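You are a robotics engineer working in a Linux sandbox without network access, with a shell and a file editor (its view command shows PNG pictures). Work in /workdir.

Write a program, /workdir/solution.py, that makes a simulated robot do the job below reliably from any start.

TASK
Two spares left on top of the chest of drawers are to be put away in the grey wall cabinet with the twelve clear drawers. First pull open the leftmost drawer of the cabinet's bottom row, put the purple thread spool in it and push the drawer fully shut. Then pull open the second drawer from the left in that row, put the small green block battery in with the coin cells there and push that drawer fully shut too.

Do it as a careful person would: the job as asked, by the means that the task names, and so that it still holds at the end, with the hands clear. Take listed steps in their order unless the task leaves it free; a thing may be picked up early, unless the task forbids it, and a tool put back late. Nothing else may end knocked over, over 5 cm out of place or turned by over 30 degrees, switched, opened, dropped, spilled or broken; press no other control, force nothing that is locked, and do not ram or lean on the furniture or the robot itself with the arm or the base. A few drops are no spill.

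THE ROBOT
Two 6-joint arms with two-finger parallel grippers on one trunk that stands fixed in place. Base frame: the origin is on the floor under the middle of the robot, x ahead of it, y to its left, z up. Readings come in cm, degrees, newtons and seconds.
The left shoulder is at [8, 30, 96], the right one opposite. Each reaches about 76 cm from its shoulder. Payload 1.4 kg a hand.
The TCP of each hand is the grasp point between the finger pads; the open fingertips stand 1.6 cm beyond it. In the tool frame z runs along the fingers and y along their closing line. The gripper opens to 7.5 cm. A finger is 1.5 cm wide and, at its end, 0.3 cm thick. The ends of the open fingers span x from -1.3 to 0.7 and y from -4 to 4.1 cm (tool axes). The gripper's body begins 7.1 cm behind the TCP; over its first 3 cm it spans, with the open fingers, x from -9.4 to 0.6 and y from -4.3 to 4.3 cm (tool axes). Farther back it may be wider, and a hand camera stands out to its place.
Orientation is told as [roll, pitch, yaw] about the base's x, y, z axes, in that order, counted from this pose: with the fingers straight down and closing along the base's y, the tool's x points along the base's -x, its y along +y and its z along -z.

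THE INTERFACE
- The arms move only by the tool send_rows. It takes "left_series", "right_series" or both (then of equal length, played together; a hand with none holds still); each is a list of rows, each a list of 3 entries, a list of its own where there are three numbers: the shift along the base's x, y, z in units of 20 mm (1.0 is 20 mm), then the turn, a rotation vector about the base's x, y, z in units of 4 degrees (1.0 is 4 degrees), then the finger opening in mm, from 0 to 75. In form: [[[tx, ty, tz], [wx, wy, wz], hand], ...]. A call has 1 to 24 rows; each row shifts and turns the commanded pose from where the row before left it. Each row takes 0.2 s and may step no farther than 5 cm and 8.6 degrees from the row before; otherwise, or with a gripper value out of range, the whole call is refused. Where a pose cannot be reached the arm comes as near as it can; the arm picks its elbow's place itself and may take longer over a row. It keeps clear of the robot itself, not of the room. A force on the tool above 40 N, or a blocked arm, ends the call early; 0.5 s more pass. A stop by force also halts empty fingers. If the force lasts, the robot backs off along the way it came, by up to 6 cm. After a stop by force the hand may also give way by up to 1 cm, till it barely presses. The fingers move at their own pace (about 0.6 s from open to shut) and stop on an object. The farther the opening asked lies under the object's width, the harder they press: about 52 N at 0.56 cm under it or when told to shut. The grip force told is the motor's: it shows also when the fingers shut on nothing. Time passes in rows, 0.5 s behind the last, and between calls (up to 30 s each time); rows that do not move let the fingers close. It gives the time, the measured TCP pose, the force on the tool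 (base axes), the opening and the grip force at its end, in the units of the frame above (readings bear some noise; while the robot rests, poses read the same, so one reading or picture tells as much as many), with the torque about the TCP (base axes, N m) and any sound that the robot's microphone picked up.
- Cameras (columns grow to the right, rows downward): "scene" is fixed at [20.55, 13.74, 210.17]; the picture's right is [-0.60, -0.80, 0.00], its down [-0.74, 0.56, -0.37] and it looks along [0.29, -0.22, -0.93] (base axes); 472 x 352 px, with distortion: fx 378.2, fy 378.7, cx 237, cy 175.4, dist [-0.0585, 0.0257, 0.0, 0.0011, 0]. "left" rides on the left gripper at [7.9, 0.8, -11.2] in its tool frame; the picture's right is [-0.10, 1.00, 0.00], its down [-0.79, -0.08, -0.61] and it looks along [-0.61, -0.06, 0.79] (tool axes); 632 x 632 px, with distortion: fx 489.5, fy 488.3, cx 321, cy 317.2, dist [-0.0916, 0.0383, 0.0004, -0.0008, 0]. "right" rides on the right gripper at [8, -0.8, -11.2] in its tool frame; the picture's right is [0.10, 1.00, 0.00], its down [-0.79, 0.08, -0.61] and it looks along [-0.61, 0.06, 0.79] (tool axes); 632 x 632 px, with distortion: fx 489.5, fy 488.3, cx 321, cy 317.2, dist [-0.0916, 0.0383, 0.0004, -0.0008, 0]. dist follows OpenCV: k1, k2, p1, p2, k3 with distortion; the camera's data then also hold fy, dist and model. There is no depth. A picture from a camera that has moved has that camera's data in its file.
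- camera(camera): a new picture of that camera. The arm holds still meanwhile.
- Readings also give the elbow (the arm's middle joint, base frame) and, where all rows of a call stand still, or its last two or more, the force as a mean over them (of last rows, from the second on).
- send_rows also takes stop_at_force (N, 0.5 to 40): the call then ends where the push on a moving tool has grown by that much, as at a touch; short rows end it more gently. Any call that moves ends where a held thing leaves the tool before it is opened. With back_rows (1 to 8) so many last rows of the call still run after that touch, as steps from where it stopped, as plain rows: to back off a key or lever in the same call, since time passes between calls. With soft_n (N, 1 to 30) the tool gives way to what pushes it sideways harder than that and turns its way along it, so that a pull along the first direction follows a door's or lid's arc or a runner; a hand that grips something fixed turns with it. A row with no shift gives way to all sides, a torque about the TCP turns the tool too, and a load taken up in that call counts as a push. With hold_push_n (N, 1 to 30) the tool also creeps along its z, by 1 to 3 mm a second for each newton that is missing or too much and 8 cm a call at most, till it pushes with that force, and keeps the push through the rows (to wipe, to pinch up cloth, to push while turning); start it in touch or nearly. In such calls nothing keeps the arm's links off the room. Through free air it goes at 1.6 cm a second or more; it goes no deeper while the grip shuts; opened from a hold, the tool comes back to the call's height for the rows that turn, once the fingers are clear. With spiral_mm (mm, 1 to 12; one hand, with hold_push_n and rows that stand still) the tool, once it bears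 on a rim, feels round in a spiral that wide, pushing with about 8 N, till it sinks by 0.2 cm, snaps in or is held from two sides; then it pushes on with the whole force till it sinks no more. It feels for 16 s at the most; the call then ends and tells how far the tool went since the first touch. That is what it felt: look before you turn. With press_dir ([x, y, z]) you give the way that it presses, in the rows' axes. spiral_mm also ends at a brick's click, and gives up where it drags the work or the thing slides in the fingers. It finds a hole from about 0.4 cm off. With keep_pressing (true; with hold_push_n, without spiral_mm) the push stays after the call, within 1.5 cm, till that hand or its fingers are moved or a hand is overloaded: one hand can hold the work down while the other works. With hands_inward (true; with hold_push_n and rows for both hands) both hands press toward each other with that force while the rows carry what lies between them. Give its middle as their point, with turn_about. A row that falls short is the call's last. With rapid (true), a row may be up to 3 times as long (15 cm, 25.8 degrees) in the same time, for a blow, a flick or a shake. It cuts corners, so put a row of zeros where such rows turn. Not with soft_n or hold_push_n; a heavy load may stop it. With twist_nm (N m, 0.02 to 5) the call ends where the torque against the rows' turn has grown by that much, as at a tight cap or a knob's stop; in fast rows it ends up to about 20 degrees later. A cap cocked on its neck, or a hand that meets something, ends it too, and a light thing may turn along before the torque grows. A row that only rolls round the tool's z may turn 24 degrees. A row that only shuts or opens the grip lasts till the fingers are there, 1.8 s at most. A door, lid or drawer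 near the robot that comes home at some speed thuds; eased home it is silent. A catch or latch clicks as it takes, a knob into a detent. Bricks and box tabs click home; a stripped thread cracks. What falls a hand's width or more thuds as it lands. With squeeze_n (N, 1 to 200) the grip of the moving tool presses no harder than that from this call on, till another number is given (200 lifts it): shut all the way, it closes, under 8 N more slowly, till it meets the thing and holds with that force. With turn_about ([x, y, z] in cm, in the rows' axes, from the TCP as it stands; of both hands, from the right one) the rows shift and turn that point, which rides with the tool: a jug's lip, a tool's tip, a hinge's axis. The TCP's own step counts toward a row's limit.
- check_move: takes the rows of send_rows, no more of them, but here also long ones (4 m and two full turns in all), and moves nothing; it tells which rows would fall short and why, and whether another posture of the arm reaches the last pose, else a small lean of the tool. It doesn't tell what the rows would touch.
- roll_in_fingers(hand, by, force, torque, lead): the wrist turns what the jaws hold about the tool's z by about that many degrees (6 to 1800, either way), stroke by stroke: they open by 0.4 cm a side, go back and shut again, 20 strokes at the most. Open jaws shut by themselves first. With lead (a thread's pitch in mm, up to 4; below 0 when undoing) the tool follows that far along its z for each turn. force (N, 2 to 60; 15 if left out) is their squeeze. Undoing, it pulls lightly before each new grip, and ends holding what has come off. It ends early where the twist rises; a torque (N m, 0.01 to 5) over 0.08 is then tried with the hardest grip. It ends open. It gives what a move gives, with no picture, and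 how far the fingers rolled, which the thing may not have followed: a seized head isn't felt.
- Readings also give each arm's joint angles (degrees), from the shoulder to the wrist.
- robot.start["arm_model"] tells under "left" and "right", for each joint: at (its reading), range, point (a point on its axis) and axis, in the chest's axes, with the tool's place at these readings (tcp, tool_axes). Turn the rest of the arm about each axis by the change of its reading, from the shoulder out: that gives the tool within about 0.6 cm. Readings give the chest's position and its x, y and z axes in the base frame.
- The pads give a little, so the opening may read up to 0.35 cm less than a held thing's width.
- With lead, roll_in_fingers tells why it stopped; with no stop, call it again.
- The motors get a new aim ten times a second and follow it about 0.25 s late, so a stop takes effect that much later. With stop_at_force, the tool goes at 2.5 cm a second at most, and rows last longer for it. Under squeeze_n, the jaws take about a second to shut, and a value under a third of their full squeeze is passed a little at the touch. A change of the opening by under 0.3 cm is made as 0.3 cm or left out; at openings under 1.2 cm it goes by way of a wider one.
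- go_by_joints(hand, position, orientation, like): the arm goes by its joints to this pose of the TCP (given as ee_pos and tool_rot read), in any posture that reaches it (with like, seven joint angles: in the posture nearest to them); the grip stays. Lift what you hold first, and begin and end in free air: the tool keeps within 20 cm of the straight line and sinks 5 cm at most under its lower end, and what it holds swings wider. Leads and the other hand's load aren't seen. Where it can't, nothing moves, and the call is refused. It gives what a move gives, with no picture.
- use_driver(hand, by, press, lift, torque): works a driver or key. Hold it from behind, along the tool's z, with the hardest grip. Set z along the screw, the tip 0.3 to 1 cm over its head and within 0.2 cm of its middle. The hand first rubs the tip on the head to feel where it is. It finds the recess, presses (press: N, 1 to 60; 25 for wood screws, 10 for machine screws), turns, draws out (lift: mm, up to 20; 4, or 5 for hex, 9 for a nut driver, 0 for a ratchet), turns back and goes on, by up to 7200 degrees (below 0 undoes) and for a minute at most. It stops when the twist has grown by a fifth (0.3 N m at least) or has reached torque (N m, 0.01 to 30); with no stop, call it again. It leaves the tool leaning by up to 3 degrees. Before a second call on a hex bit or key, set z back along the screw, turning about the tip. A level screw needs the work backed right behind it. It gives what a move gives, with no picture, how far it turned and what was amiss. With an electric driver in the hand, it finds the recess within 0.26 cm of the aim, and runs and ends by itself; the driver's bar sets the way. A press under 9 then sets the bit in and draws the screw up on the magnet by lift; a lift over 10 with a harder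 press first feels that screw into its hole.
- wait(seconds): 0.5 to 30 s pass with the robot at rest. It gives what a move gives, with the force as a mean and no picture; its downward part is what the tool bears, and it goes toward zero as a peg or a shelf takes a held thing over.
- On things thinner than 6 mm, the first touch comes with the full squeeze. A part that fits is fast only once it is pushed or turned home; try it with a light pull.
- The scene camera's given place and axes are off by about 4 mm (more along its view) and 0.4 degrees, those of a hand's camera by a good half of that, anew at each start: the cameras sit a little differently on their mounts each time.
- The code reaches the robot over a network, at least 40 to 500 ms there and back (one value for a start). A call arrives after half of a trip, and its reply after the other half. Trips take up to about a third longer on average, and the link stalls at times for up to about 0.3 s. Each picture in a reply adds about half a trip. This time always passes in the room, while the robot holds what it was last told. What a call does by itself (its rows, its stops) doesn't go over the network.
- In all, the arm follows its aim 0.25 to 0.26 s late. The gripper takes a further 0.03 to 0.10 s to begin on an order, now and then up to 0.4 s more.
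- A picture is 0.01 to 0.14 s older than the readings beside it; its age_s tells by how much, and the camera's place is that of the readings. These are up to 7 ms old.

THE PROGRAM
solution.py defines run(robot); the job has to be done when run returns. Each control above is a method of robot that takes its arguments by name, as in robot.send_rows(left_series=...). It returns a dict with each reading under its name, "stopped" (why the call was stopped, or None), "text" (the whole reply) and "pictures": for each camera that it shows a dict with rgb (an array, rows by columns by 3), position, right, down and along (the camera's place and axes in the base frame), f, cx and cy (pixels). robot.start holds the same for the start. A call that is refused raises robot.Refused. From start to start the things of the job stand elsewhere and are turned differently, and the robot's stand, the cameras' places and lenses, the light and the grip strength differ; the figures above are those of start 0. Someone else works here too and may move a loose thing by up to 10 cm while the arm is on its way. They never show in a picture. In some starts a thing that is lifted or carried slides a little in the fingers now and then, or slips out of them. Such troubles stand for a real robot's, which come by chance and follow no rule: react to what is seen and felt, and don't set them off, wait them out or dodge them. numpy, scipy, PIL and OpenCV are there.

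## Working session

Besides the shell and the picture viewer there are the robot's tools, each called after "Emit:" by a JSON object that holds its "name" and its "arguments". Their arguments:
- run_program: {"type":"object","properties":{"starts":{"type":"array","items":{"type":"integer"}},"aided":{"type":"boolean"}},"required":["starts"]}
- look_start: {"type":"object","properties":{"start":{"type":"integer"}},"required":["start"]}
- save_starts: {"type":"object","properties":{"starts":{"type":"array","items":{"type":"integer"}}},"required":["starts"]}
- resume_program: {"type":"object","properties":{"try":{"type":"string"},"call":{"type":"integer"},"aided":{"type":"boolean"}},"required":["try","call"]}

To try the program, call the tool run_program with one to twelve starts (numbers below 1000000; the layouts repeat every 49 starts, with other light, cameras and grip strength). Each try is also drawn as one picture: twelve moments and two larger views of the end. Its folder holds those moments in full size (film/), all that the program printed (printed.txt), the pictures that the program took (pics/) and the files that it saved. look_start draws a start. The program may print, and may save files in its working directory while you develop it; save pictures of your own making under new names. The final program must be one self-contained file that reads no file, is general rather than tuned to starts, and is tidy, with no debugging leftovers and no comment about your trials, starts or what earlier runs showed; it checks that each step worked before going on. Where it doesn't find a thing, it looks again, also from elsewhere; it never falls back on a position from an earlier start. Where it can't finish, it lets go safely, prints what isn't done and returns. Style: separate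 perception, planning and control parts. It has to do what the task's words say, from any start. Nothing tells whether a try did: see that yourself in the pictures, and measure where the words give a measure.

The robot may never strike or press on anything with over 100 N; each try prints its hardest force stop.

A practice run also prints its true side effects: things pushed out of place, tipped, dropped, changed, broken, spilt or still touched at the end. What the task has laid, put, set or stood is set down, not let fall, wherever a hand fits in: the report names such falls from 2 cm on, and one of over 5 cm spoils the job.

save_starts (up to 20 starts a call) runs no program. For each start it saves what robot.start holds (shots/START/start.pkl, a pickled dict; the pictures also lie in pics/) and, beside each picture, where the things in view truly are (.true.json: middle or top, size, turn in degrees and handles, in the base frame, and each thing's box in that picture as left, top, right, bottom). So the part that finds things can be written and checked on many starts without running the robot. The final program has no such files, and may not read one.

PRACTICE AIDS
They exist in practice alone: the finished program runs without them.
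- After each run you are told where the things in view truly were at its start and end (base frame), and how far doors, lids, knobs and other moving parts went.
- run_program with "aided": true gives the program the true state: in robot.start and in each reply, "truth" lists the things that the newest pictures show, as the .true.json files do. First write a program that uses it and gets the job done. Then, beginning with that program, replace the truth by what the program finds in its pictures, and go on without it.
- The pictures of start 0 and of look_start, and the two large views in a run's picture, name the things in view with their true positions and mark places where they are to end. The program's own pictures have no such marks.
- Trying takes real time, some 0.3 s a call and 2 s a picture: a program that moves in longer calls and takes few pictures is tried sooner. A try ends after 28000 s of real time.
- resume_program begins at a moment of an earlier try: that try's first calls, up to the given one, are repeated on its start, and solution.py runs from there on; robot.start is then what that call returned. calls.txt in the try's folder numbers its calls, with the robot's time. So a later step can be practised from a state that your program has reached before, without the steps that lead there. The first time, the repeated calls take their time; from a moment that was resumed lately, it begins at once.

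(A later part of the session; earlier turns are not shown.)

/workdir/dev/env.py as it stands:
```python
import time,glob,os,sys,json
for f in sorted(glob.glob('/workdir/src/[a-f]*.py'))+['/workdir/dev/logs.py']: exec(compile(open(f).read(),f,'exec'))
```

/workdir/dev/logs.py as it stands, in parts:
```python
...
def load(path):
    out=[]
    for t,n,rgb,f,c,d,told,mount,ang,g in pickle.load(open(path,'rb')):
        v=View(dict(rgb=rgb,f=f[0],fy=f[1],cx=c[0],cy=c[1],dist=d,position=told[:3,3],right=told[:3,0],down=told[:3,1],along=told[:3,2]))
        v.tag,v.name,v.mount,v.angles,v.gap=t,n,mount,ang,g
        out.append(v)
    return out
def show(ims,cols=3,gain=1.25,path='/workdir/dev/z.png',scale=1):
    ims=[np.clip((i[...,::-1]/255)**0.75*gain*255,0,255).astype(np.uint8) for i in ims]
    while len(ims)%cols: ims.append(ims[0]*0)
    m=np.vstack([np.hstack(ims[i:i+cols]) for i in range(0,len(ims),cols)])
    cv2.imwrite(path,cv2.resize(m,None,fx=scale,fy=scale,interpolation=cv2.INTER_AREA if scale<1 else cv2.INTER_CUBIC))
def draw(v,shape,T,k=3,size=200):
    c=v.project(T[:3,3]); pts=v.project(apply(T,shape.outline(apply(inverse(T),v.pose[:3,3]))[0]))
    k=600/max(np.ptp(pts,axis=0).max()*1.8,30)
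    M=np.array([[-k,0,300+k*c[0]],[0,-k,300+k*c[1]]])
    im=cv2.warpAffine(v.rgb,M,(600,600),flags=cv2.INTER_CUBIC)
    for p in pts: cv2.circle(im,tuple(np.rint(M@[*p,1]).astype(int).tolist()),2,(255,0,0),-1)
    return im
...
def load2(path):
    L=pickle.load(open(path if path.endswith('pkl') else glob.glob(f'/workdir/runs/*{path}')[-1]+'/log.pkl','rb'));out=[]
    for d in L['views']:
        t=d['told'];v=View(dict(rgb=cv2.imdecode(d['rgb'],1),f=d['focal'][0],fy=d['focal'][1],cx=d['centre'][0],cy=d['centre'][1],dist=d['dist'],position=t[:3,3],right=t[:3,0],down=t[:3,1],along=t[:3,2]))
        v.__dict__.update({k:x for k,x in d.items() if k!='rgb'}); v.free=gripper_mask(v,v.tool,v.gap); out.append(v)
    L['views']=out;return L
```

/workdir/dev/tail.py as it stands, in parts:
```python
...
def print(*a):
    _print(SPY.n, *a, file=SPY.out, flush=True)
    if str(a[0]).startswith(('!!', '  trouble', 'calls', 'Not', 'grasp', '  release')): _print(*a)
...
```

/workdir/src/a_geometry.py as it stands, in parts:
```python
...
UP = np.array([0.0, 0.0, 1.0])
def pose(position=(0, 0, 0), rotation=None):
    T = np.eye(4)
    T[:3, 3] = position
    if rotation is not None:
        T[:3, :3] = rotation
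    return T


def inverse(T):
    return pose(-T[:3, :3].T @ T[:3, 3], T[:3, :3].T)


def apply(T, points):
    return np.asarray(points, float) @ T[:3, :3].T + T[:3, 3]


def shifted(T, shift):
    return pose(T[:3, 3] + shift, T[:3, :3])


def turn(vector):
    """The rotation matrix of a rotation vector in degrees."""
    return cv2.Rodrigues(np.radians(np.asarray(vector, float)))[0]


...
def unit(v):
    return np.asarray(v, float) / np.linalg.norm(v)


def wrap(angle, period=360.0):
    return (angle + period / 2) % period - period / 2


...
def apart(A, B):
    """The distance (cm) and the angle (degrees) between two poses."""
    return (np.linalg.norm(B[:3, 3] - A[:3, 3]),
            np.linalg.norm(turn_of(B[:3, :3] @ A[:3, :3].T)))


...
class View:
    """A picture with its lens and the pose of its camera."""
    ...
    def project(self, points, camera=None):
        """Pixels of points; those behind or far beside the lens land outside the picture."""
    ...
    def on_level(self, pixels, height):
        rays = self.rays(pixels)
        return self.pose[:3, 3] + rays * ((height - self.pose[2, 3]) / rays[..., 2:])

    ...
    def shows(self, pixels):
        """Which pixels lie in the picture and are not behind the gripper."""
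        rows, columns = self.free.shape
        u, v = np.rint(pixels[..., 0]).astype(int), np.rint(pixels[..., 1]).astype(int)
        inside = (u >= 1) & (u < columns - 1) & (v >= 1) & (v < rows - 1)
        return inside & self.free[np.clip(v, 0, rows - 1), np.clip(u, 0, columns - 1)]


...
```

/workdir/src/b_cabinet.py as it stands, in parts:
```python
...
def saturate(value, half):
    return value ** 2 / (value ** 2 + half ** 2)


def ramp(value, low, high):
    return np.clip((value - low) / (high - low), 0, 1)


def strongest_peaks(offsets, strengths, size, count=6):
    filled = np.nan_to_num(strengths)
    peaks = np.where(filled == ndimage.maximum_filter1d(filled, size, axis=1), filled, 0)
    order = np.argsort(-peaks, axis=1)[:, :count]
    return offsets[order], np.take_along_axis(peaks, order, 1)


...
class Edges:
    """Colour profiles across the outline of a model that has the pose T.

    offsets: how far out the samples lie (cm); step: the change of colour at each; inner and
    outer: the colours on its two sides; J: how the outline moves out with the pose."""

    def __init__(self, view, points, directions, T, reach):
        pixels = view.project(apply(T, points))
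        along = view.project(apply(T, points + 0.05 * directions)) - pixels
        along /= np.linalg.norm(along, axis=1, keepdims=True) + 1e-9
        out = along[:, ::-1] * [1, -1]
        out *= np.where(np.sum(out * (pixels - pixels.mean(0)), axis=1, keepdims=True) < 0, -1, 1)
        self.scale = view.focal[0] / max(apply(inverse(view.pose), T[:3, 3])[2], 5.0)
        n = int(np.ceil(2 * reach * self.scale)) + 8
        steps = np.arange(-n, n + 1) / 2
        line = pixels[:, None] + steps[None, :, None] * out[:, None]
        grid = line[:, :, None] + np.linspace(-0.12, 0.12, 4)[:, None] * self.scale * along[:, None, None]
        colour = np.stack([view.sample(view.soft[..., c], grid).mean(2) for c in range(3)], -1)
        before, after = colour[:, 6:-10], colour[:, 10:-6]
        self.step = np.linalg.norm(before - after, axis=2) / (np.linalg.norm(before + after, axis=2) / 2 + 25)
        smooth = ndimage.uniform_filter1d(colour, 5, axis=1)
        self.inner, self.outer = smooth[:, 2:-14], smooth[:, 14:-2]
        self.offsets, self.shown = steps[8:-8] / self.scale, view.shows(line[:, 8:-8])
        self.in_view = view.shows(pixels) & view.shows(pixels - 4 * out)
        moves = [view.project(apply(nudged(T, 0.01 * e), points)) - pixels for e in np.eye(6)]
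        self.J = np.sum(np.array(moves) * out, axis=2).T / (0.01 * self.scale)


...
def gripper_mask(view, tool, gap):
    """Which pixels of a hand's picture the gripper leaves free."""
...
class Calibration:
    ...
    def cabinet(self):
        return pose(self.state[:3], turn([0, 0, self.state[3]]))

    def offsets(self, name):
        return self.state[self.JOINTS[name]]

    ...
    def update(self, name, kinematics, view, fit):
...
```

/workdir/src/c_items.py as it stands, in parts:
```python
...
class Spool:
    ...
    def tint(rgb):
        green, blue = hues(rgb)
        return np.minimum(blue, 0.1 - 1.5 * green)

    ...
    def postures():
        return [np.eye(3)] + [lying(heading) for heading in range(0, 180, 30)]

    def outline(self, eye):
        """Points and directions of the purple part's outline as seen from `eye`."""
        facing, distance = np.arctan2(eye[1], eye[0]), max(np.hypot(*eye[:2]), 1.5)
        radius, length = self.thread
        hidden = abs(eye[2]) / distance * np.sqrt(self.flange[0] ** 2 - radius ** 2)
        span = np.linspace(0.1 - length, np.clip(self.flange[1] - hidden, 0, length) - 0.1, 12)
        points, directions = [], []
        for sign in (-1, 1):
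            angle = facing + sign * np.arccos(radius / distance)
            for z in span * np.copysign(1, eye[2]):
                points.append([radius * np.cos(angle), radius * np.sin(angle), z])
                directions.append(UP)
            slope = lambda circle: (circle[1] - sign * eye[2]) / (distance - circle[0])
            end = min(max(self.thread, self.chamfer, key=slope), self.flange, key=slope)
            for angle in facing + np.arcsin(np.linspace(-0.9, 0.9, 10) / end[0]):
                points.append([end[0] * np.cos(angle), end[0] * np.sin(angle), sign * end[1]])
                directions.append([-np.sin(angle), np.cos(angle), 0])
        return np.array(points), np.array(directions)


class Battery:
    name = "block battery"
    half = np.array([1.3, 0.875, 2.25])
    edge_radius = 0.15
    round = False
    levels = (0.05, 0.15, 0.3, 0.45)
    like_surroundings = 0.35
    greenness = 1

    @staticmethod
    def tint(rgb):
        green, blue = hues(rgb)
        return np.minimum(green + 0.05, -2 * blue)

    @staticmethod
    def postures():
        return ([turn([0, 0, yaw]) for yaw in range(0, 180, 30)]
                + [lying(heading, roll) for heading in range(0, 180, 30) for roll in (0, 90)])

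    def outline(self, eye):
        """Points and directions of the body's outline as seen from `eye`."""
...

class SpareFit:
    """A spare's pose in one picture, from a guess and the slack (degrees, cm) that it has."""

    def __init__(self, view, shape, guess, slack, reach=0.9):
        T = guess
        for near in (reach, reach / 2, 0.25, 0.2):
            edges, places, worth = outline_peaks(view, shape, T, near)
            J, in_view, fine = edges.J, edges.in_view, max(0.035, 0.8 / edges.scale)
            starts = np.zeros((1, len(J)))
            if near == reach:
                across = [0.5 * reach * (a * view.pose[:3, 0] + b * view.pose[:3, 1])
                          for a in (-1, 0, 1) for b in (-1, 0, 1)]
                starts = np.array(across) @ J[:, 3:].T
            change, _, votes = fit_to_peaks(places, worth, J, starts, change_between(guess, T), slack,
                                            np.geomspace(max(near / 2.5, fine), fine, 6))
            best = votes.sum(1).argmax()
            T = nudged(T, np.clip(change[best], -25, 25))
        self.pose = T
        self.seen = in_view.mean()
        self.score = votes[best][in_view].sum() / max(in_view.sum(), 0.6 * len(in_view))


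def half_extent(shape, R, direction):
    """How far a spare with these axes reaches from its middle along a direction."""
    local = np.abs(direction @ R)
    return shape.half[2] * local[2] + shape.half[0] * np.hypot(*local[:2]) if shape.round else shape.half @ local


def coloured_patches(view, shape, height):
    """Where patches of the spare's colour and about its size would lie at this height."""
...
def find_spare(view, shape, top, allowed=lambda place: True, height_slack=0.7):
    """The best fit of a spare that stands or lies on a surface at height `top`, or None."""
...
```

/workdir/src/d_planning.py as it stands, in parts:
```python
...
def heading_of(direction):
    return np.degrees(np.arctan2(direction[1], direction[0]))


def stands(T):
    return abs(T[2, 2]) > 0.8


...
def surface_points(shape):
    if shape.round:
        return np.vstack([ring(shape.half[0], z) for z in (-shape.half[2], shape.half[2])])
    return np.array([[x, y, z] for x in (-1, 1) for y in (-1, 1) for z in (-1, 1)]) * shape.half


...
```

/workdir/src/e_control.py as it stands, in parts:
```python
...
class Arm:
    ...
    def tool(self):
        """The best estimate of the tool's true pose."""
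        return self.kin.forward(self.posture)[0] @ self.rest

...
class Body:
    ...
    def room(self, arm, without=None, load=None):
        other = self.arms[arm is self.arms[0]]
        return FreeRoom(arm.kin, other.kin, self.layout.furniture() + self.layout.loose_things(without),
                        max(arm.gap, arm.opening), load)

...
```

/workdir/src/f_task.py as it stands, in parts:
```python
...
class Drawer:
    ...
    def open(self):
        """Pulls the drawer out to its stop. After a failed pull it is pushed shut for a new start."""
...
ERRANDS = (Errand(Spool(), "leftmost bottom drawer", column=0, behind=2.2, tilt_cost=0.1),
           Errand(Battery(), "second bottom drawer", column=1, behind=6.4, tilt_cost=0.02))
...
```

View /workdir/dev/z.png

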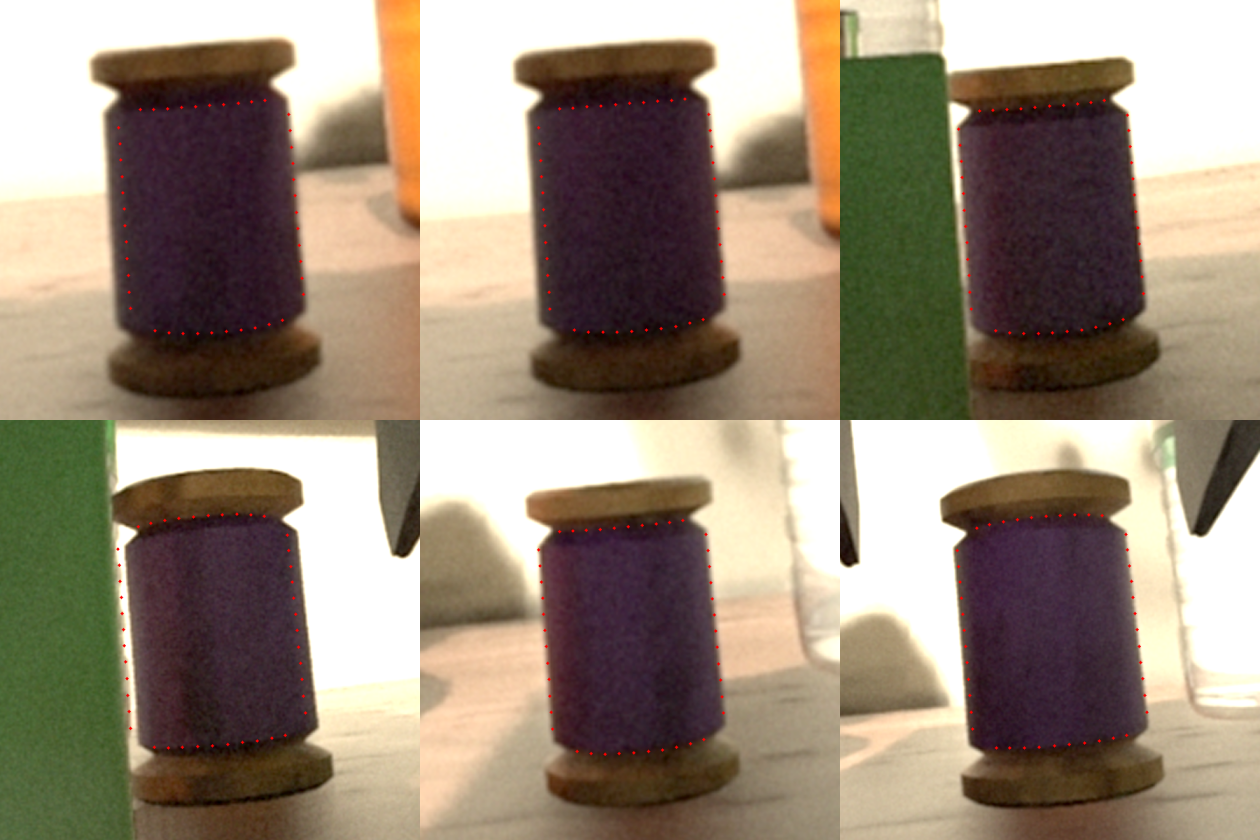

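```bash
cd /workdir && sed -n 17,40p runs/013_start14/detail.txt; cat > dev/f3.py <<'E'
exec(open('/workdir/dev/env.py').read())
L=load2('013_start14'); S=ERRANDS[1].shape
V=[v for v in L['views'] if v.call>100 and v.tag.startswith(('follow','overlook','check_hold'))]
ims=[]
for v in V[:8]:
    f=find_spare(v,S,86.0,lambda p:np.linalg.norm(p[:2]-[39,-9.8])<6)
    print(v.call,v.tag[:10],f and (round(f.score,2),f.pose[:3,3],f.pose[:3,2]))
    ims.append(draw(v,S,f.pose) if f else cv2.resize(v.rgb,(600,600)))
show(ims,cols=4,scale=0.55,gain=1.3)
E
python dev/f3.py
```

```text
112   trouble: the block battery is gone from its place
114 grasp right 44 23 True 1.1 4.7
116   follow 0.74 [39.29 -9.17 88.3 ]
118   follow 0.52 [39.72 -9.16 88.06]
123   follow 0.74 [40.48 -8.67 87.64]
123   error [ 0.69  0.64 -0.33]
126   follow 0.82 [40.44 -8.57 87.66]
126   error [-0.09  0.04  0.  ]
129   hold 1.68 0.89 [1.95 0.21 2.03] [-0.51 -0.12 -0.63  0.07  0.21 -0.07]
133   hold 1.66 0.69 [1.96 0.09 1.88] [ 2.85  0.13  0.74  0.01 -0.12 -0.14]
136   hold 1.66 0.75 [1.98 0.07 1.88] [ 0.9   0.15  0.6   0.03 -0.02 -0.  ]
136   release 0.61 31.0 6
141   lack [ 0.37 -0.53 -0.09 -0.09  0.11  0.36] [7.4 3.9 5.4]
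148   arrived 550
156   shut 0.04 True [-12.1  -2.3  -2.8]
158 calls 158 robot time 264.5 cpu 15.2
104 overlook<< (np.float64(0.68), array([39.49, -9.24, 88.08]), array([0.  , 0.01, 1.  ]))
108 overlook<< (np.float64(0.62), array([40.12, -8.38, 87.09]), array([0.8, 0.6, 0. ]))
110 follow<clo (np.float64(0.66), array([39.87, -8.99, 87.66]), array([-0.  , -0.01,  1.  ]))
114 overlook<< (np.float64(0.64), array([39.59, -8.92, 87.88]), array([ 0.01, -0.  ,  1.  ]))
116 follow<clo (np.float64(0.72), array([39.47, -9.16, 88.2 ]), array([-0.  ,  0.01,  1.  ]))
118 follow<clo (np.float64(0.72), array([41.69, -8.15, 86.71]), array([0.  , 0.01, 1.  ]))
123 follow<clo (np.float64(0.74), array([40.6 , -8.61, 87.58]), array([ 0.01, -0.02,  1.  ]))
126 follow<clo (np.float64(0.87), array([40.35, -8.45, 87.64]), array([-0.01, -0.01,  1.  ]))
```

View /workdir/dev/z.png

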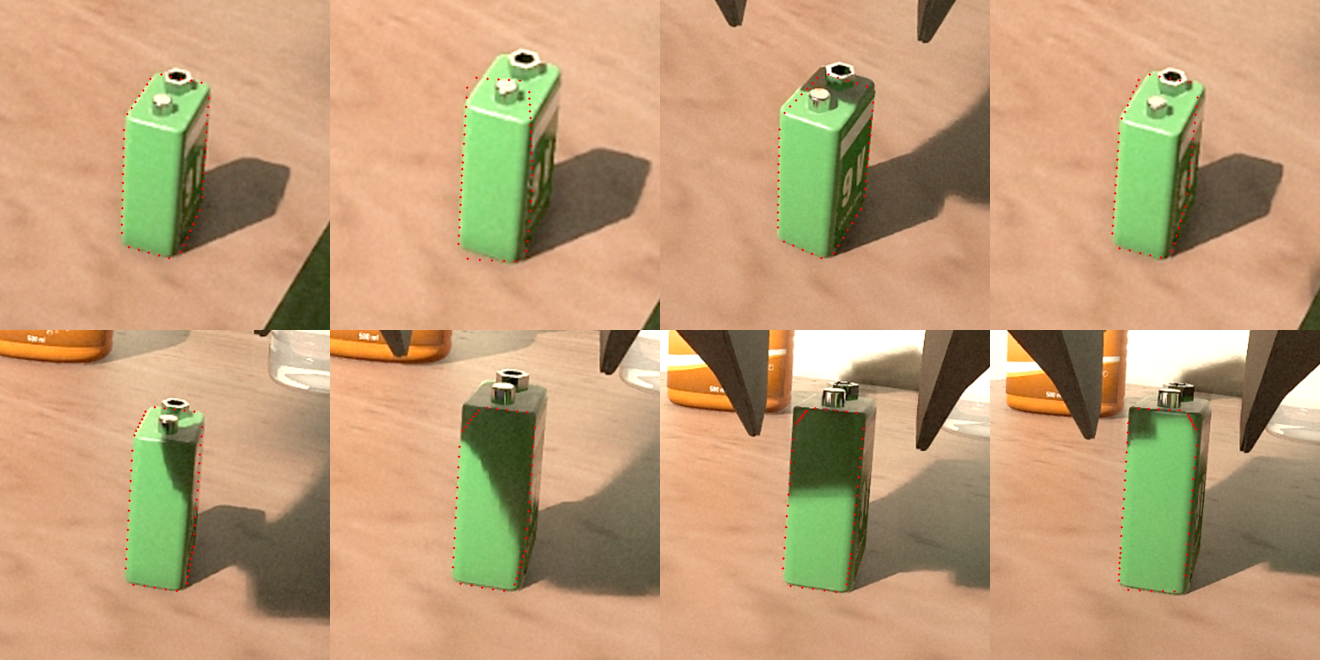

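```bash
cd /workdir && cat > dev/mk.py <<'E'
# collects views of the spares with truth -> dev/set.pkl
exec(open('/workdir/dev/env.py').read())
out=[]
for d in sorted(glob.glob('/workdir/runs/0*_start*')):
    if int(os.path.basename(d)[:3])<10 or not os.path.exists(d+'/log.pkl'): continue
    raw=pickle.load(open(d+'/log.pkl','rb')); count={}
    for n,vi,tr in raw['truth']:
        if vi>=len(raw['views']) or not tr: continue
        v=raw['views'][vi]; kind=v['tag'].split('<')[0]
        if kind not in('follow','overlook','check_hold','views_of_top'): continue
        for t in tr:
            if t['name'] in('thread spool','block battery'):
                k=(kind,t['name']); count[k]=count.get(k,0)+1
                if count[k]<=(9 if kind=='follow' else 4): out.append((os.path.basename(d),vi,kind,t,v))
pickle.dump(out,open('/workdir/dev/set.pkl','wb'))
from collections import Counter
print(Counter((k,t['name']) for _,_,k,t,_ in out)); print(out[-1][3]); print([t for _,_,k,t,_ in out if t['name']=='thread spool'][3])
E
python dev/mk.py
```

```text
Counter({('follow', 'block battery'): 78, ('follow', 'thread spool'): 74, ('check_hold', 'block battery'): 58, ('check_hold', 'thread spool'): 57, ('views_of_top', 'thread spool'): 40, ('views_of_top', 'block battery'): 40, ('overlook', 'thread spool'): 38, ('overlook', 'block battery'): 38})
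{'name': 'block battery', 'centre': [54.0, -3.3, 126.4], 'size': [2.6, 1.8, 4.8], 'yaw': -172.0, 'tilt': 27, 'foot_top_z': [123.6, 129.2]}
{'name': 'thread spool', 'centre': [55.9, 11.6, 119.3], 'size': [2.8, 2.8, 4.3], 'yaw': 36.0, 'tilt': 7, 'foot_top_z': [116.9, 121.7]}
```

```bash
cd /workdir && mkdir -p old/src_v2 && cp src/* old/src_v2/ && cat > dev/ev.py <<'E'
import time,glob,os,sys,json
SRC=os.environ.get('SRC','/workdir/src')
for f in sorted(glob.glob(SRC+'/[a-f]*.py'))+['/workdir/dev/logs.py']: exec(compile(open(f).read(),f,'exec'))
exec(os.environ.get('PATCH',''))
def unpack(d):
    t=d['told'];v=View(dict(rgb=cv2.imdecode(d['rgb'],1),f=d['focal'][0],fy=d['focal'][1],cx=d['centre'][0],cy=d['centre'][1],dist=d['dist'],position=t[:3,3],right=t[:3,0],down=t[:3,1],along=t[:3,2]))
    v.__dict__.update({k:x for k,x in d.items() if k!='rgb'}); v.free=gripper_mask(v,v.tool,v.gap); return v
D=pickle.load(open('/workdir/dev/set.pkl','rb'))
SH={e.shape.name:e.shape for e in ERRANDS}
def true_pose(t): return pose(np.array(t['centre'])-[0,0,0.15*('batt' in t['name'])],turn([0,0,t['yaw']]))
def q(x): return np.round(np.percentile(x,[0,5,50,95,100]),2) if len(x) else None
mode=sys.argv[1]; ims=[]; rng=np.random.default_rng(0)
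ZS=float(os.environ.get('ZS',0.5))
for name,S in SH.items():
    if mode=='follow':
        sc,st,de,rep=[],[],[],[]; prev=None
        for run,vi,kind,t,d in D:
            if kind!='follow' or t['name']!=name or t['centre'][2]>89 or t.get('tilt',0)>5: continue
            v=unpack(d); TT=true_pose(t)
            if not v.shows(v.project(TT[:3,3])) or np.linalg.norm(v.tool[:3,3]-TT[:3,3])>11: continue
            dist=np.linalg.norm(v.tool[:3,3]-TT[:3,3])
            first=prev is None or prev[0]!=run or vi!=prev[1]+1
            if first: T=shifted(TT,rng.normal(0,.3,3)*[1,1,.3]); slack=1.0
            else: T=prev[2]; slack=0.6 if dist>3.2 else 0.45
            f=SpareFit(v,S,T,[1.5,1.5,4,slack,slack,slack*ZS],1.3*slack)
            ray=unit(TT[:3,3]-v.pose[:3,3]); e=(f.pose-TT)[:3,3]@ray
            sc.append(f.score); de.append(e); step=0 if first else (f.pose-T)[:3,3]@ray
            if not first: st.append(step)
            if f.score<0.55 or abs(step)>0.4: rep.append(f'{run[:3]}_{run[9:]}:{vi} s{f.score:.2f} d{step:.1f}'); ims.append(draw(v,S,f.pose))
            prev=(run,vi,f.pose)
        print(name,len(sc),'score',q(sc),'step',q(st),'depth',q(de)); print('   ',rep[:14])
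    if mode=='spot':
        for K in('overlook','views_of_top'):
            sc,de,ye,bad=[],[],[],[]
            for run,vi,kind,t,d in D:
                if kind!=K or t['name']!=name or t['centre'][2]>89: continue
                v=unpack(d); TT=true_pose(t)
                if not v.shows(v.project(apply(TT,surface_points(S)))).all(): continue
                f=find_spare(v,S,86.0,lambda p:-40<p[0]-v.cabinet[0,3]<8 and -30<p[1]-v.cabinet[1,3]<35)
                ok=f and stands(f.pose) and apart(f.pose,TT)[0]<2.5
                if ok:
                    sc.append(f.score); de.append(apart(f.pose,TT)[0]); ye.append(0 if S.round else abs(wrap(heading_of(f.pose[:3,0])-t['yaw'],180)))
                if not ok or f.score<0.55 or ye[-1]>10:
                    bad.append(f'{run[:3]}_{run[9:]}:{vi} {f and round(f.score,2)} {"yaw%d"%ye[-1] if ok else "WRONG"}')
                    if f: ims.append(draw(v,S,f.pose))
            print(name,K,len(sc),'score',q(sc),'dist',q(de),'yaw',q(ye)); print('   ',bad[:14])
if ims: show(ims[:15],cols=5,scale=0.45,gain=1.4)
E
python - <<'E'
def sub(path, old, new):
    s=open(path).read(); assert s.count(old)==1,(path,old,s.count(old)); open(path,'w').write(s.replace(old,new))
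b='/workdir/src/b_cabinet.py'
sub(b,'''    outer: the colours on its two sides; J: how the outline moves out with the pose."""
''','''    outer: the colours on its two sides; deep: the colour farther in; J: how the outline moves
    out with the pose."""
''')
sub(b,'''        n = int(np.ceil(2 * reach * self.scale)) + 8
        steps = np.arange(-n, n + 1) / 2
''','''        n, depth = int(np.ceil(2 * reach * self.scale)) + 8, int(0.5 * self.scale) + 1
        steps = np.arange(-n - 2 * depth, n + 1) / 2
''')
sub(b,'''        before, after = colour[:, 6:-10], colour[:, 10:-6]
''','''        self.deep = ndimage.uniform_filter1d(colour, depth, axis=1)[:, depth + 6:-depth - 10]
        colour, steps, line = colour[:, 2 * depth:], steps[2 * depth:], line[:, 2 * depth:]
        before, after = colour[:, 6:-10], colour[:, 10:-6]
''')
c='/workdir/src/c_items.py'
sub(c,'''        return np.array(points), np.array(directions)


class Battery''','''        return np.array(points), np.array(directions), np.zeros(len(points))


class Battery''')
s=open(c).read()
i=s.index('''    def outline(self, eye):
        """Points and directions of the body's'''); j=s.index('class SpareFit')
s=s[:i]+'''    def outline(self, eye):
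        """Points and directions of the body's edges as seen from `eye`, and how much each counts
        without the colour: a face that is seen at a glancing angle mirrors the room."""
        core = self.half - self.edge_radius
        points, directions, plain = [], [], []
        for axis in range(3):
            a, b = (axis + 1) % 3, (axis + 2) % 3
            for sign_a, sign_b in ((-1, -1), (-1, 1), (1, -1), (1, 1)):
                corner, direction = np.zeros(3), np.eye(3)[axis]
                corner[a], corner[b] = sign_a * core[a], sign_b * core[b]
                facing = np.array([sign_a, sign_b]) * unit(eye - corner)[[a, b]]
                if facing.max() <= 0 or 0 < facing.min() < 0.1:
                    continue
                out = np.sign(corner) if facing.min() > 0 else np.cross(direction, eye - corner)
                out = unit(out) * np.sign(out @ corner)
                for share in np.linspace(-0.85, 0.85, int((3 if facing.min() > 0 else 6) * self.half[axis])):
                    points.append(corner + self.edge_radius * out + share * core[axis] * direction)
                    directions.append(direction)
                    plain.append(PL if facing.min() > 0 or facing.max() < GR else 0.0)
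        return np.array(points), np.array(directions), np.array(plain)

PL, GR = 0.7, 0.45

def outline_peaks(view, shape, T, reach):
    """The edges of the spare's colour near its outline, with their offsets (cm) and worth."""
    points, directions, plain = shape.outline(apply(inverse(T), view.pose[:3, 3]))
    edges = Edges(view, points, directions, T, reach)
    inside, outside = np.maximum(shape.tint(edges.inner), shape.tint(edges.deep)), shape.tint(edges.outer)
    distinct = np.maximum(ramp(inside - outside, 0.03, 0.25), shape.like_surroundings)
    weights = np.maximum(ramp(inside, -0.02, 0.15) * distinct, plain[:, None]) * edges.shown
    index, steps = strongest_peaks(np.arange(len(edges.offsets)), edges.step, 5, 8)
    places, weights = edges.offsets[index], np.take_along_axis(weights, index, 1)
    close = np.abs(places[:, :, None] - places[:, None]) < 0.25
    rival = np.max((steps * weights)[:, None] * close, axis=2)
    return edges, places, saturate(steps, 0.07) * weights * ramp(steps * weights / (rival + 1e-6), 0.1, 0.6)


'''+s[j:]
open(c,'w').write(s)
E
(SRC=old/src_v2 python dev/ev.py follow | grep -v '^  ' > /tmp/a.txt &  python dev/ev.py follow > /tmp/b.txt; wait); cat /tmp/a.txt /tmp/b.txt; python dev/ev.py follow >/dev/null
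```

```text
thread spool 52 score [0.3  0.33 0.6  0.81 0.86] step [-0.77 -0.33  0.    0.21  0.76] depth [-0.88 -0.14  0.92  1.36  1.68]
block battery 35 score [0.43 0.45 0.77 0.93 0.94] step [-0.43 -0.18 -0.    0.37  0.95] depth [0.02 0.12 0.71 1.5  2.01]
thread spool 52 score [0.58 0.71 0.81 0.89 0.91] step [-0.53 -0.32  0.    0.32  0.37] depth [-1.11 -0.83  0.55  1.26  1.5 ]
    ['013_1:22 s0.76 d-0.5']
block battery 35 score [0.   0.16 0.78 0.93 0.94] step [-0.17 -0.15  0.01  0.36  0.6 ] depth [0.02 0.11 0.64 0.93 1.37]
    ['013_14:44 s0.75 d0.6', '013_2:36 s0.18 d0.0', '013_2:37 s0.12 d0.0', '013_2:38 s0.00 d-0.0']
```

View /workdir/dev/z.png

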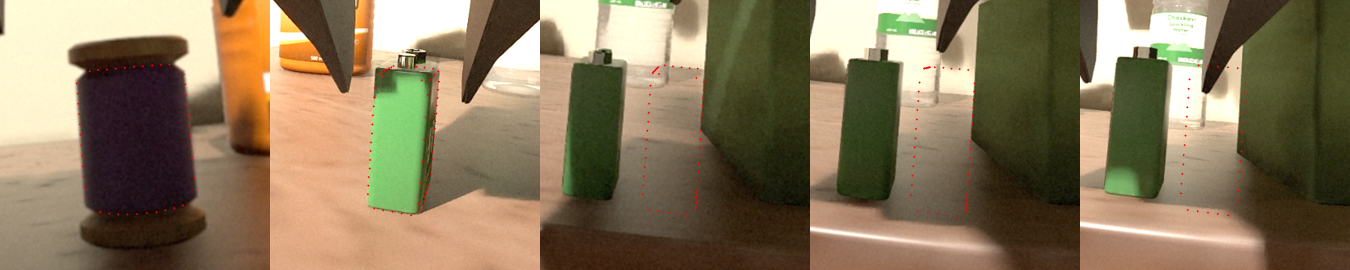

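```bash
cd /workdir && python - <<'E'
def sub(path, old, new):
    s=open(path).read(); assert s.count(old)==1,(path,old,s.count(old)); open(path,'w').write(s.replace(old,new))
c='/workdir/src/c_items.py'
s=open(c).read()
i=s.index('''                corner, direction = np.zeros(3), np.eye(3)[axis]'''); j=s.index('        return np.array(points), np.array(directions), np.array(plain)')
s=s[:i]+'''                corner, direction = np.zeros(3), np.eye(3)[axis]
                corner[[a, b]] = core[[a, b]] * [sign_a, sign_b]
                facing = unit(eye - corner)[[a, b]] * [sign_a, sign_b]
                corner[[a, b]] += self.edge_radius * unit(np.abs(facing[::-1]) + 1e-6) * [sign_a, sign_b]
                density = 3 if facing.min() > 0.35 else 6 * ramp(facing.max(), 0.05, 0.4)
                count = int(density * self.half[axis])
                for share in (np.arange(count) + 0.5) / max(count, 1):
                    points.append(corner + 0.9 * (2 * share - 1) * core[axis] * direction)
                    directions.append(direction)
                    plain.append(PL if facing.min() > 0 or facing.max() < GR else 0.0)
'''+s[j:]
open(c,'w').write(s)
sub('/workdir/dev/ev.py',"if first: T=shifted(TT,rng.normal(0,.3,3)*[1,1,.3]); slack=1.0","""if first:
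                g=find_spare(v,S,86.0,lambda p:np.linalg.norm(p-TT[:3,3])<6); T=shifted(TT,rng.normal(0,.3,3)*[1,1,.3]); slack=1.0
                if g and apart(g.pose,TT)[0]>1.2: T=shifted(T,(g.pose-TT)[:3,3]*[1,1,0]*0.8)""")
E
(ZS=0.25 python dev/ev.py follow | grep -v '^  ' > /tmp/a.txt &  python dev/ev.py follow > /tmp/b.txt; wait); cat /tmp/a.txt /tmp/b.txt; (SRC=old/src_v2 python dev/ev.py spot > /tmp/a.txt &  sleep 20; python dev/ev.py spot > /tmp/b.txt; wait); cat /tmp/a.txt; echo; cat /tmp/b.txt
```

```text
thread spool 52 score [0.59 0.68 0.82 0.89 0.91] step [-0.34 -0.28 -0.03  0.33  0.39] depth [-1.11 -0.91  0.55  1.29  1.31]
block battery 35 score [0.67 0.69 0.79 0.92 0.92] step [-0.38 -0.17 -0.01  0.31  0.33] depth [-0.26 -0.06  0.57  0.98  1.23]
thread spool 52 score [0.59 0.71 0.82 0.89 0.91] step [-0.53 -0.32  0.    0.31  0.37] depth [-1.11 -0.83  0.55  1.28  1.36]
    ['013_1:22 s0.76 d-0.5']
block battery 35 score [0.67 0.68 0.79 0.92 0.93] step [-0.93 -0.41 -0.02  0.32  0.41] depth [-0.29 -0.13  0.56  1.03  1.3 ]
    ['013_14:44 s0.83 d0.4', '013_2:38 s0.82 d-0.4', '013_3:21 s0.72 d-0.9']
Traceback (most recent call last):
  File "/workdir/dev/ev.py", line 41, in <module>
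    f=find_spare(v,S,86.0,lambda p:-40<p[0]-v.cabinet[0,3]<8 and -30<p[1]-v.cabinet[1,3]<35)
  File "old/src_v2/c_items.py", line 156, in find_spare
    if not allowed(view.on_level(pixel, top + 2)):
           ~~~~~~~^^^^^^^^^^^^^^^^^^^^^^^^^^^^^^^
  File "/workdir/dev/ev.py", line 41, in <lambda>
    f=find_spare(v,S,86.0,lambda p:-40<p[0]-v.cabinet[0,3]<8 and -30<p[1]-v.cabinet[1,3]<35)
                                            ^^^^^^^^^
AttributeError: 'View' object has no attribute 'cabinet'
Traceback (most recent call last):
  File "/workdir/dev/ev.py", line 41, in <module>
    f=find_spare(v,S,86.0,lambda p:-40<p[0]-v.cabinet[0,3]<8 and -30<p[1]-v.cabinet[1,3]<35)
  File "/workdir/src/c_items.py", line 160, in find_spare
    if not allowed(view.on_level(pixel, top + 2)):
           ~~~~~~~^^^^^^^^^^^^^^^^^^^^^^^^^^^^^^^
  File "/workdir/dev/ev.py", line 41, in <lambda>
    f=find_spare(v,S,86.0,lambda p:-40<p[0]-v.cabinet[0,3]<8 and -30<p[1]-v.cabinet[1,3]<35)
                                            ^^^^^^^^^
AttributeError: 'View' object has no attribute 'cabinet'
```

View /workdir/dev/z.png

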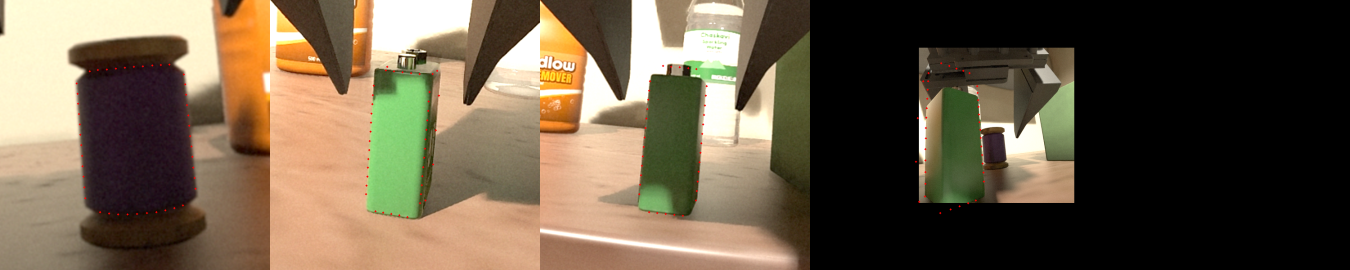

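```bash
cd /workdir && sed -i 's/plain.append(PL if facing.min() > 0 or facing.max() < GR else 0.0)/plain.append(PL if facing.min() > 0.35 or facing.max() < GR else 0.0)/' src/c_items.py && sed -i 's/lambda p:-40<p\[0\]-v.cabinet\[0,3\]<8 and -30<p\[1\]-v.cabinet\[1,3\]<35/lambda p:25<p[0]<68 and -15<p[1]<40/; s/get(.ZS.,0.5)/get("ZS",0.25)/' dev/ev.py && python dev/ev.py follow; (SRC=old/src_v2 python dev/ev.py spot > /tmp/a.txt &  sleep 20; python dev/ev.py spot > /tmp/b.txt; wait); cat /tmp/a.txt; echo; cat /tmp/b.txt
```

```text
thread spool 52 score [0.59 0.68 0.82 0.89 0.91] step [-0.34 -0.28 -0.03  0.33  0.39] depth [-1.11 -0.91  0.55  1.29  1.31]
    []
block battery 35 score [0.65 0.69 0.79 0.92 0.92] step [-0.15 -0.11  0.    0.3   0.33] depth [-0.09  0.06  0.62  0.98  1.22]
    []
thread spool overlook 25 score [0.71 0.72 0.75 0.79 0.83] dist [0.18 0.52 1.06 1.82 2.  ] yaw [0. 0. 0. 0. 0.]
    []
thread spool views_of_top 27 score [0.7  0.71 0.8  0.84 0.84] dist [0.33 0.38 1.14 1.94 2.1 ] yaw [0. 0. 0. 0. 0.]
    []
block battery overlook 21 score [0.65 0.66 0.76 0.82 0.84] dist [0.22 0.26 1.04 1.25 1.84] yaw [ 0.22  0.41  2.71  5.79 10.81]
    ['010_13:14 0.65 WRONG', '010_6:34 0.68 yaw10', '012_13:16 0.64 WRONG', '013_14:36 0.75 WRONG', '013_14:38 0.72 WRONG', '013_14:40 0.72 WRONG']
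block battery views_of_top 35 score [0.69 0.7  0.8  0.87 0.9 ] dist [0.2  0.24 0.89 1.54 1.93] yaw [0.2  0.43 2.61 5.42 7.59]
    ['013_3:6 0.74 WRONG', '013_3:10 0.87 WRONG']

thread spool overlook 25 score [0.71 0.72 0.74 0.82 0.83] dist [0.18 0.52 1.04 1.86 2.  ] yaw [0. 0. 0. 0. 0.]
    []
thread spool views_of_top 27 score [0.71 0.71 0.8  0.84 0.84] dist [0.27 0.37 1.14 1.97 2.1 ] yaw [0. 0. 0. 0. 0.]
    []
block battery overlook 25 score [0.59 0.61 0.72 0.76 0.77] dist [0.22 0.32 1.13 2.27 2.39] yaw [ 0.42  0.9   4.56  9.83 64.07]
    ['012_0:35 0.59 yaw64', '012_6:16 0.67 WRONG', '013_33:35 0.7 yaw10']
block battery views_of_top 35 score [0.57 0.65 0.78 0.85 0.89] dist [0.25 0.45 0.98 2.09 2.33] yaw [ 0.1   0.41  2.78  8.65 21.03]
    ['012_13:6 0.62 yaw21', '013_3:6 0.72 WRONG', '013_3:10 0.86 WRONG', '013_33:11 0.72 yaw11']
```

View /workdir/dev/z.png

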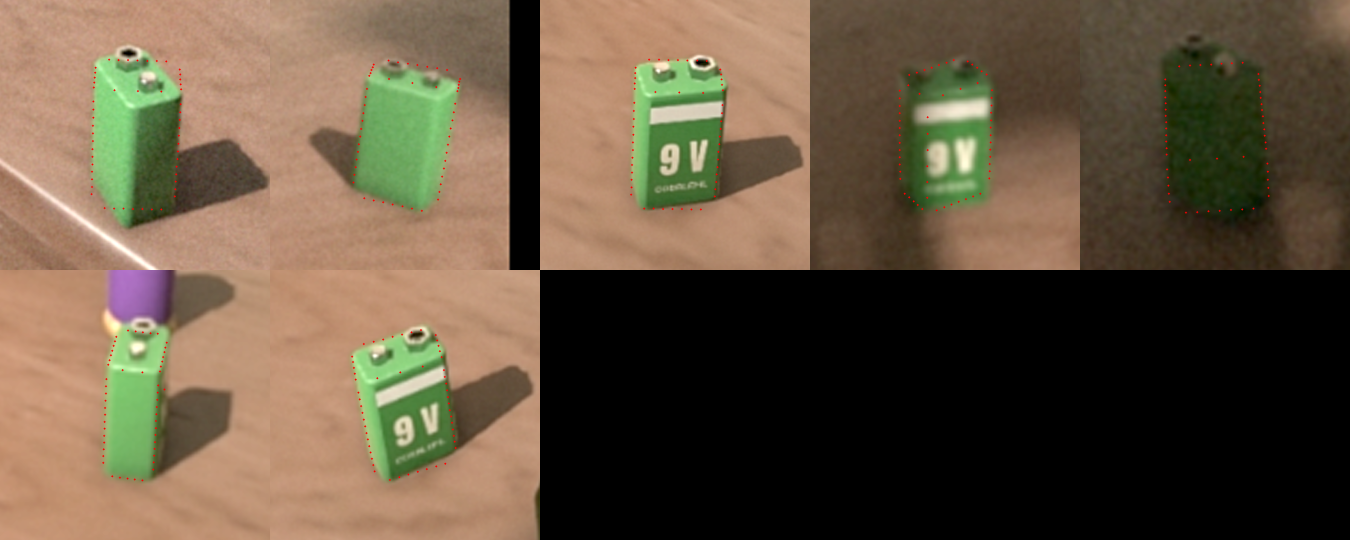

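```bash
cd /workdir && cat > dev/f4.py <<'E'
import sys; sys.argv=['x','none']
exec(open('/workdir/dev/ev.py').read())
S=SH['block battery']
for key in ['012_start0:35','012_start6:16','013_start33:35','012_start13:6','013_start33:11','013_start14:38','013_start14:36']:
    run,vi,kind,t,d=[x for x in D if f'{x[0]}:{x[1]}'==key and x[3]['name']==S.name][0]
    v=unpack(d); TT=true_pose(t); rows=[]
    for px in coloured_patches(v,S,88):
        if np.linalg.norm(v.on_level(px,88)-TT[:3,3])>5: continue
        for R in S.postures():
            f=SpareFit(v,S,pose(v.on_level(px,86+half_extent(S,R,UP)),R),[1,1,25,3,3,.7])
            g=SpareFit(v,S,f.pose,[1,1,10,1,1,.3],0.5)
            rows.append((round(f.score,2),round(g.score,2),int(wrap(heading_of(g.pose[:3,0])-t['yaw'],180)) if stands(f.pose) else 'L',round(g.pose[2,3]-86-half_extent(S,R,UP),1)))
    print(key,[' '.join(map(str,r)) for r in sorted(rows,key=lambda r:-r[1])[:7]])
E
python dev/f4.py
```

```text
012_start0:35 ['0.59 0.6 63 -0.6', '0.59 0.59 -2 0.0', '0.59 0.59 63 -0.6', '0.41 0.58 -1 -0.2', '0.58 0.58 -2 0.1', '0.52 0.53 -62 -1.4', '0.5 0.51 L 0.6']
012_start6:16 ['0.66 0.67 -6 -0.9', '0.67 0.67 15 0.8', '0.67 0.67 15 0.8', '0.62 0.62 64 -0.8', '0.59 0.6 -31 -0.3', '0.49 0.51 L 2.4', '0.48 0.49 L 0.8']
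013_start33:35 ['0.69 0.69 -10 0.3', '0.7 0.69 -10 0.3', '0.55 0.58 38 -0.8', '0.53 0.56 -52 -1.0', '0.56 0.56 L 1.2', '0.55 0.55 L 0.2', '0.49 0.55 L 1.2']
012_start13:6 ['0.62 0.63 -9 0.5', '0.62 0.63 -7 0.3', '0.62 0.62 4 -1.2', '0.61 0.62 4 -1.2', '0.6 0.6 L 2.1', '0.55 0.56 -68 0.1', '0.51 0.51 L -0.3']
013_start33:11 ['0.72 0.73 -11 0.2', '0.71 0.72 -11 0.2', '0.49 0.67 L 1.0', '0.68 0.66 L 1.2', '0.59 0.61 -54 -1.3', '0.58 0.57 35 -0.9', '0.55 0.55 -66 0.0']
013_start14:38 ['0.76 0.74 3 0.2', '0.73 0.74 3 0.1', '0.67 0.66 0 -0.4', '0.57 0.57 L 1.1', '0.37 0.51 L 0.1', '0.45 0.47 L -1.1', '0.42 0.45 86 -1.0']
013_start14:36 ['0.75 0.68 0 -0.3', '0.75 0.68 0 -0.3', '0.67 0.67 0 -0.3', '0.6 0.6 L 1.0', '0.44 0.59 L 1.2', '0.51 0.52 L -1.6', '0.42 0.48 -74 -1.6']
```

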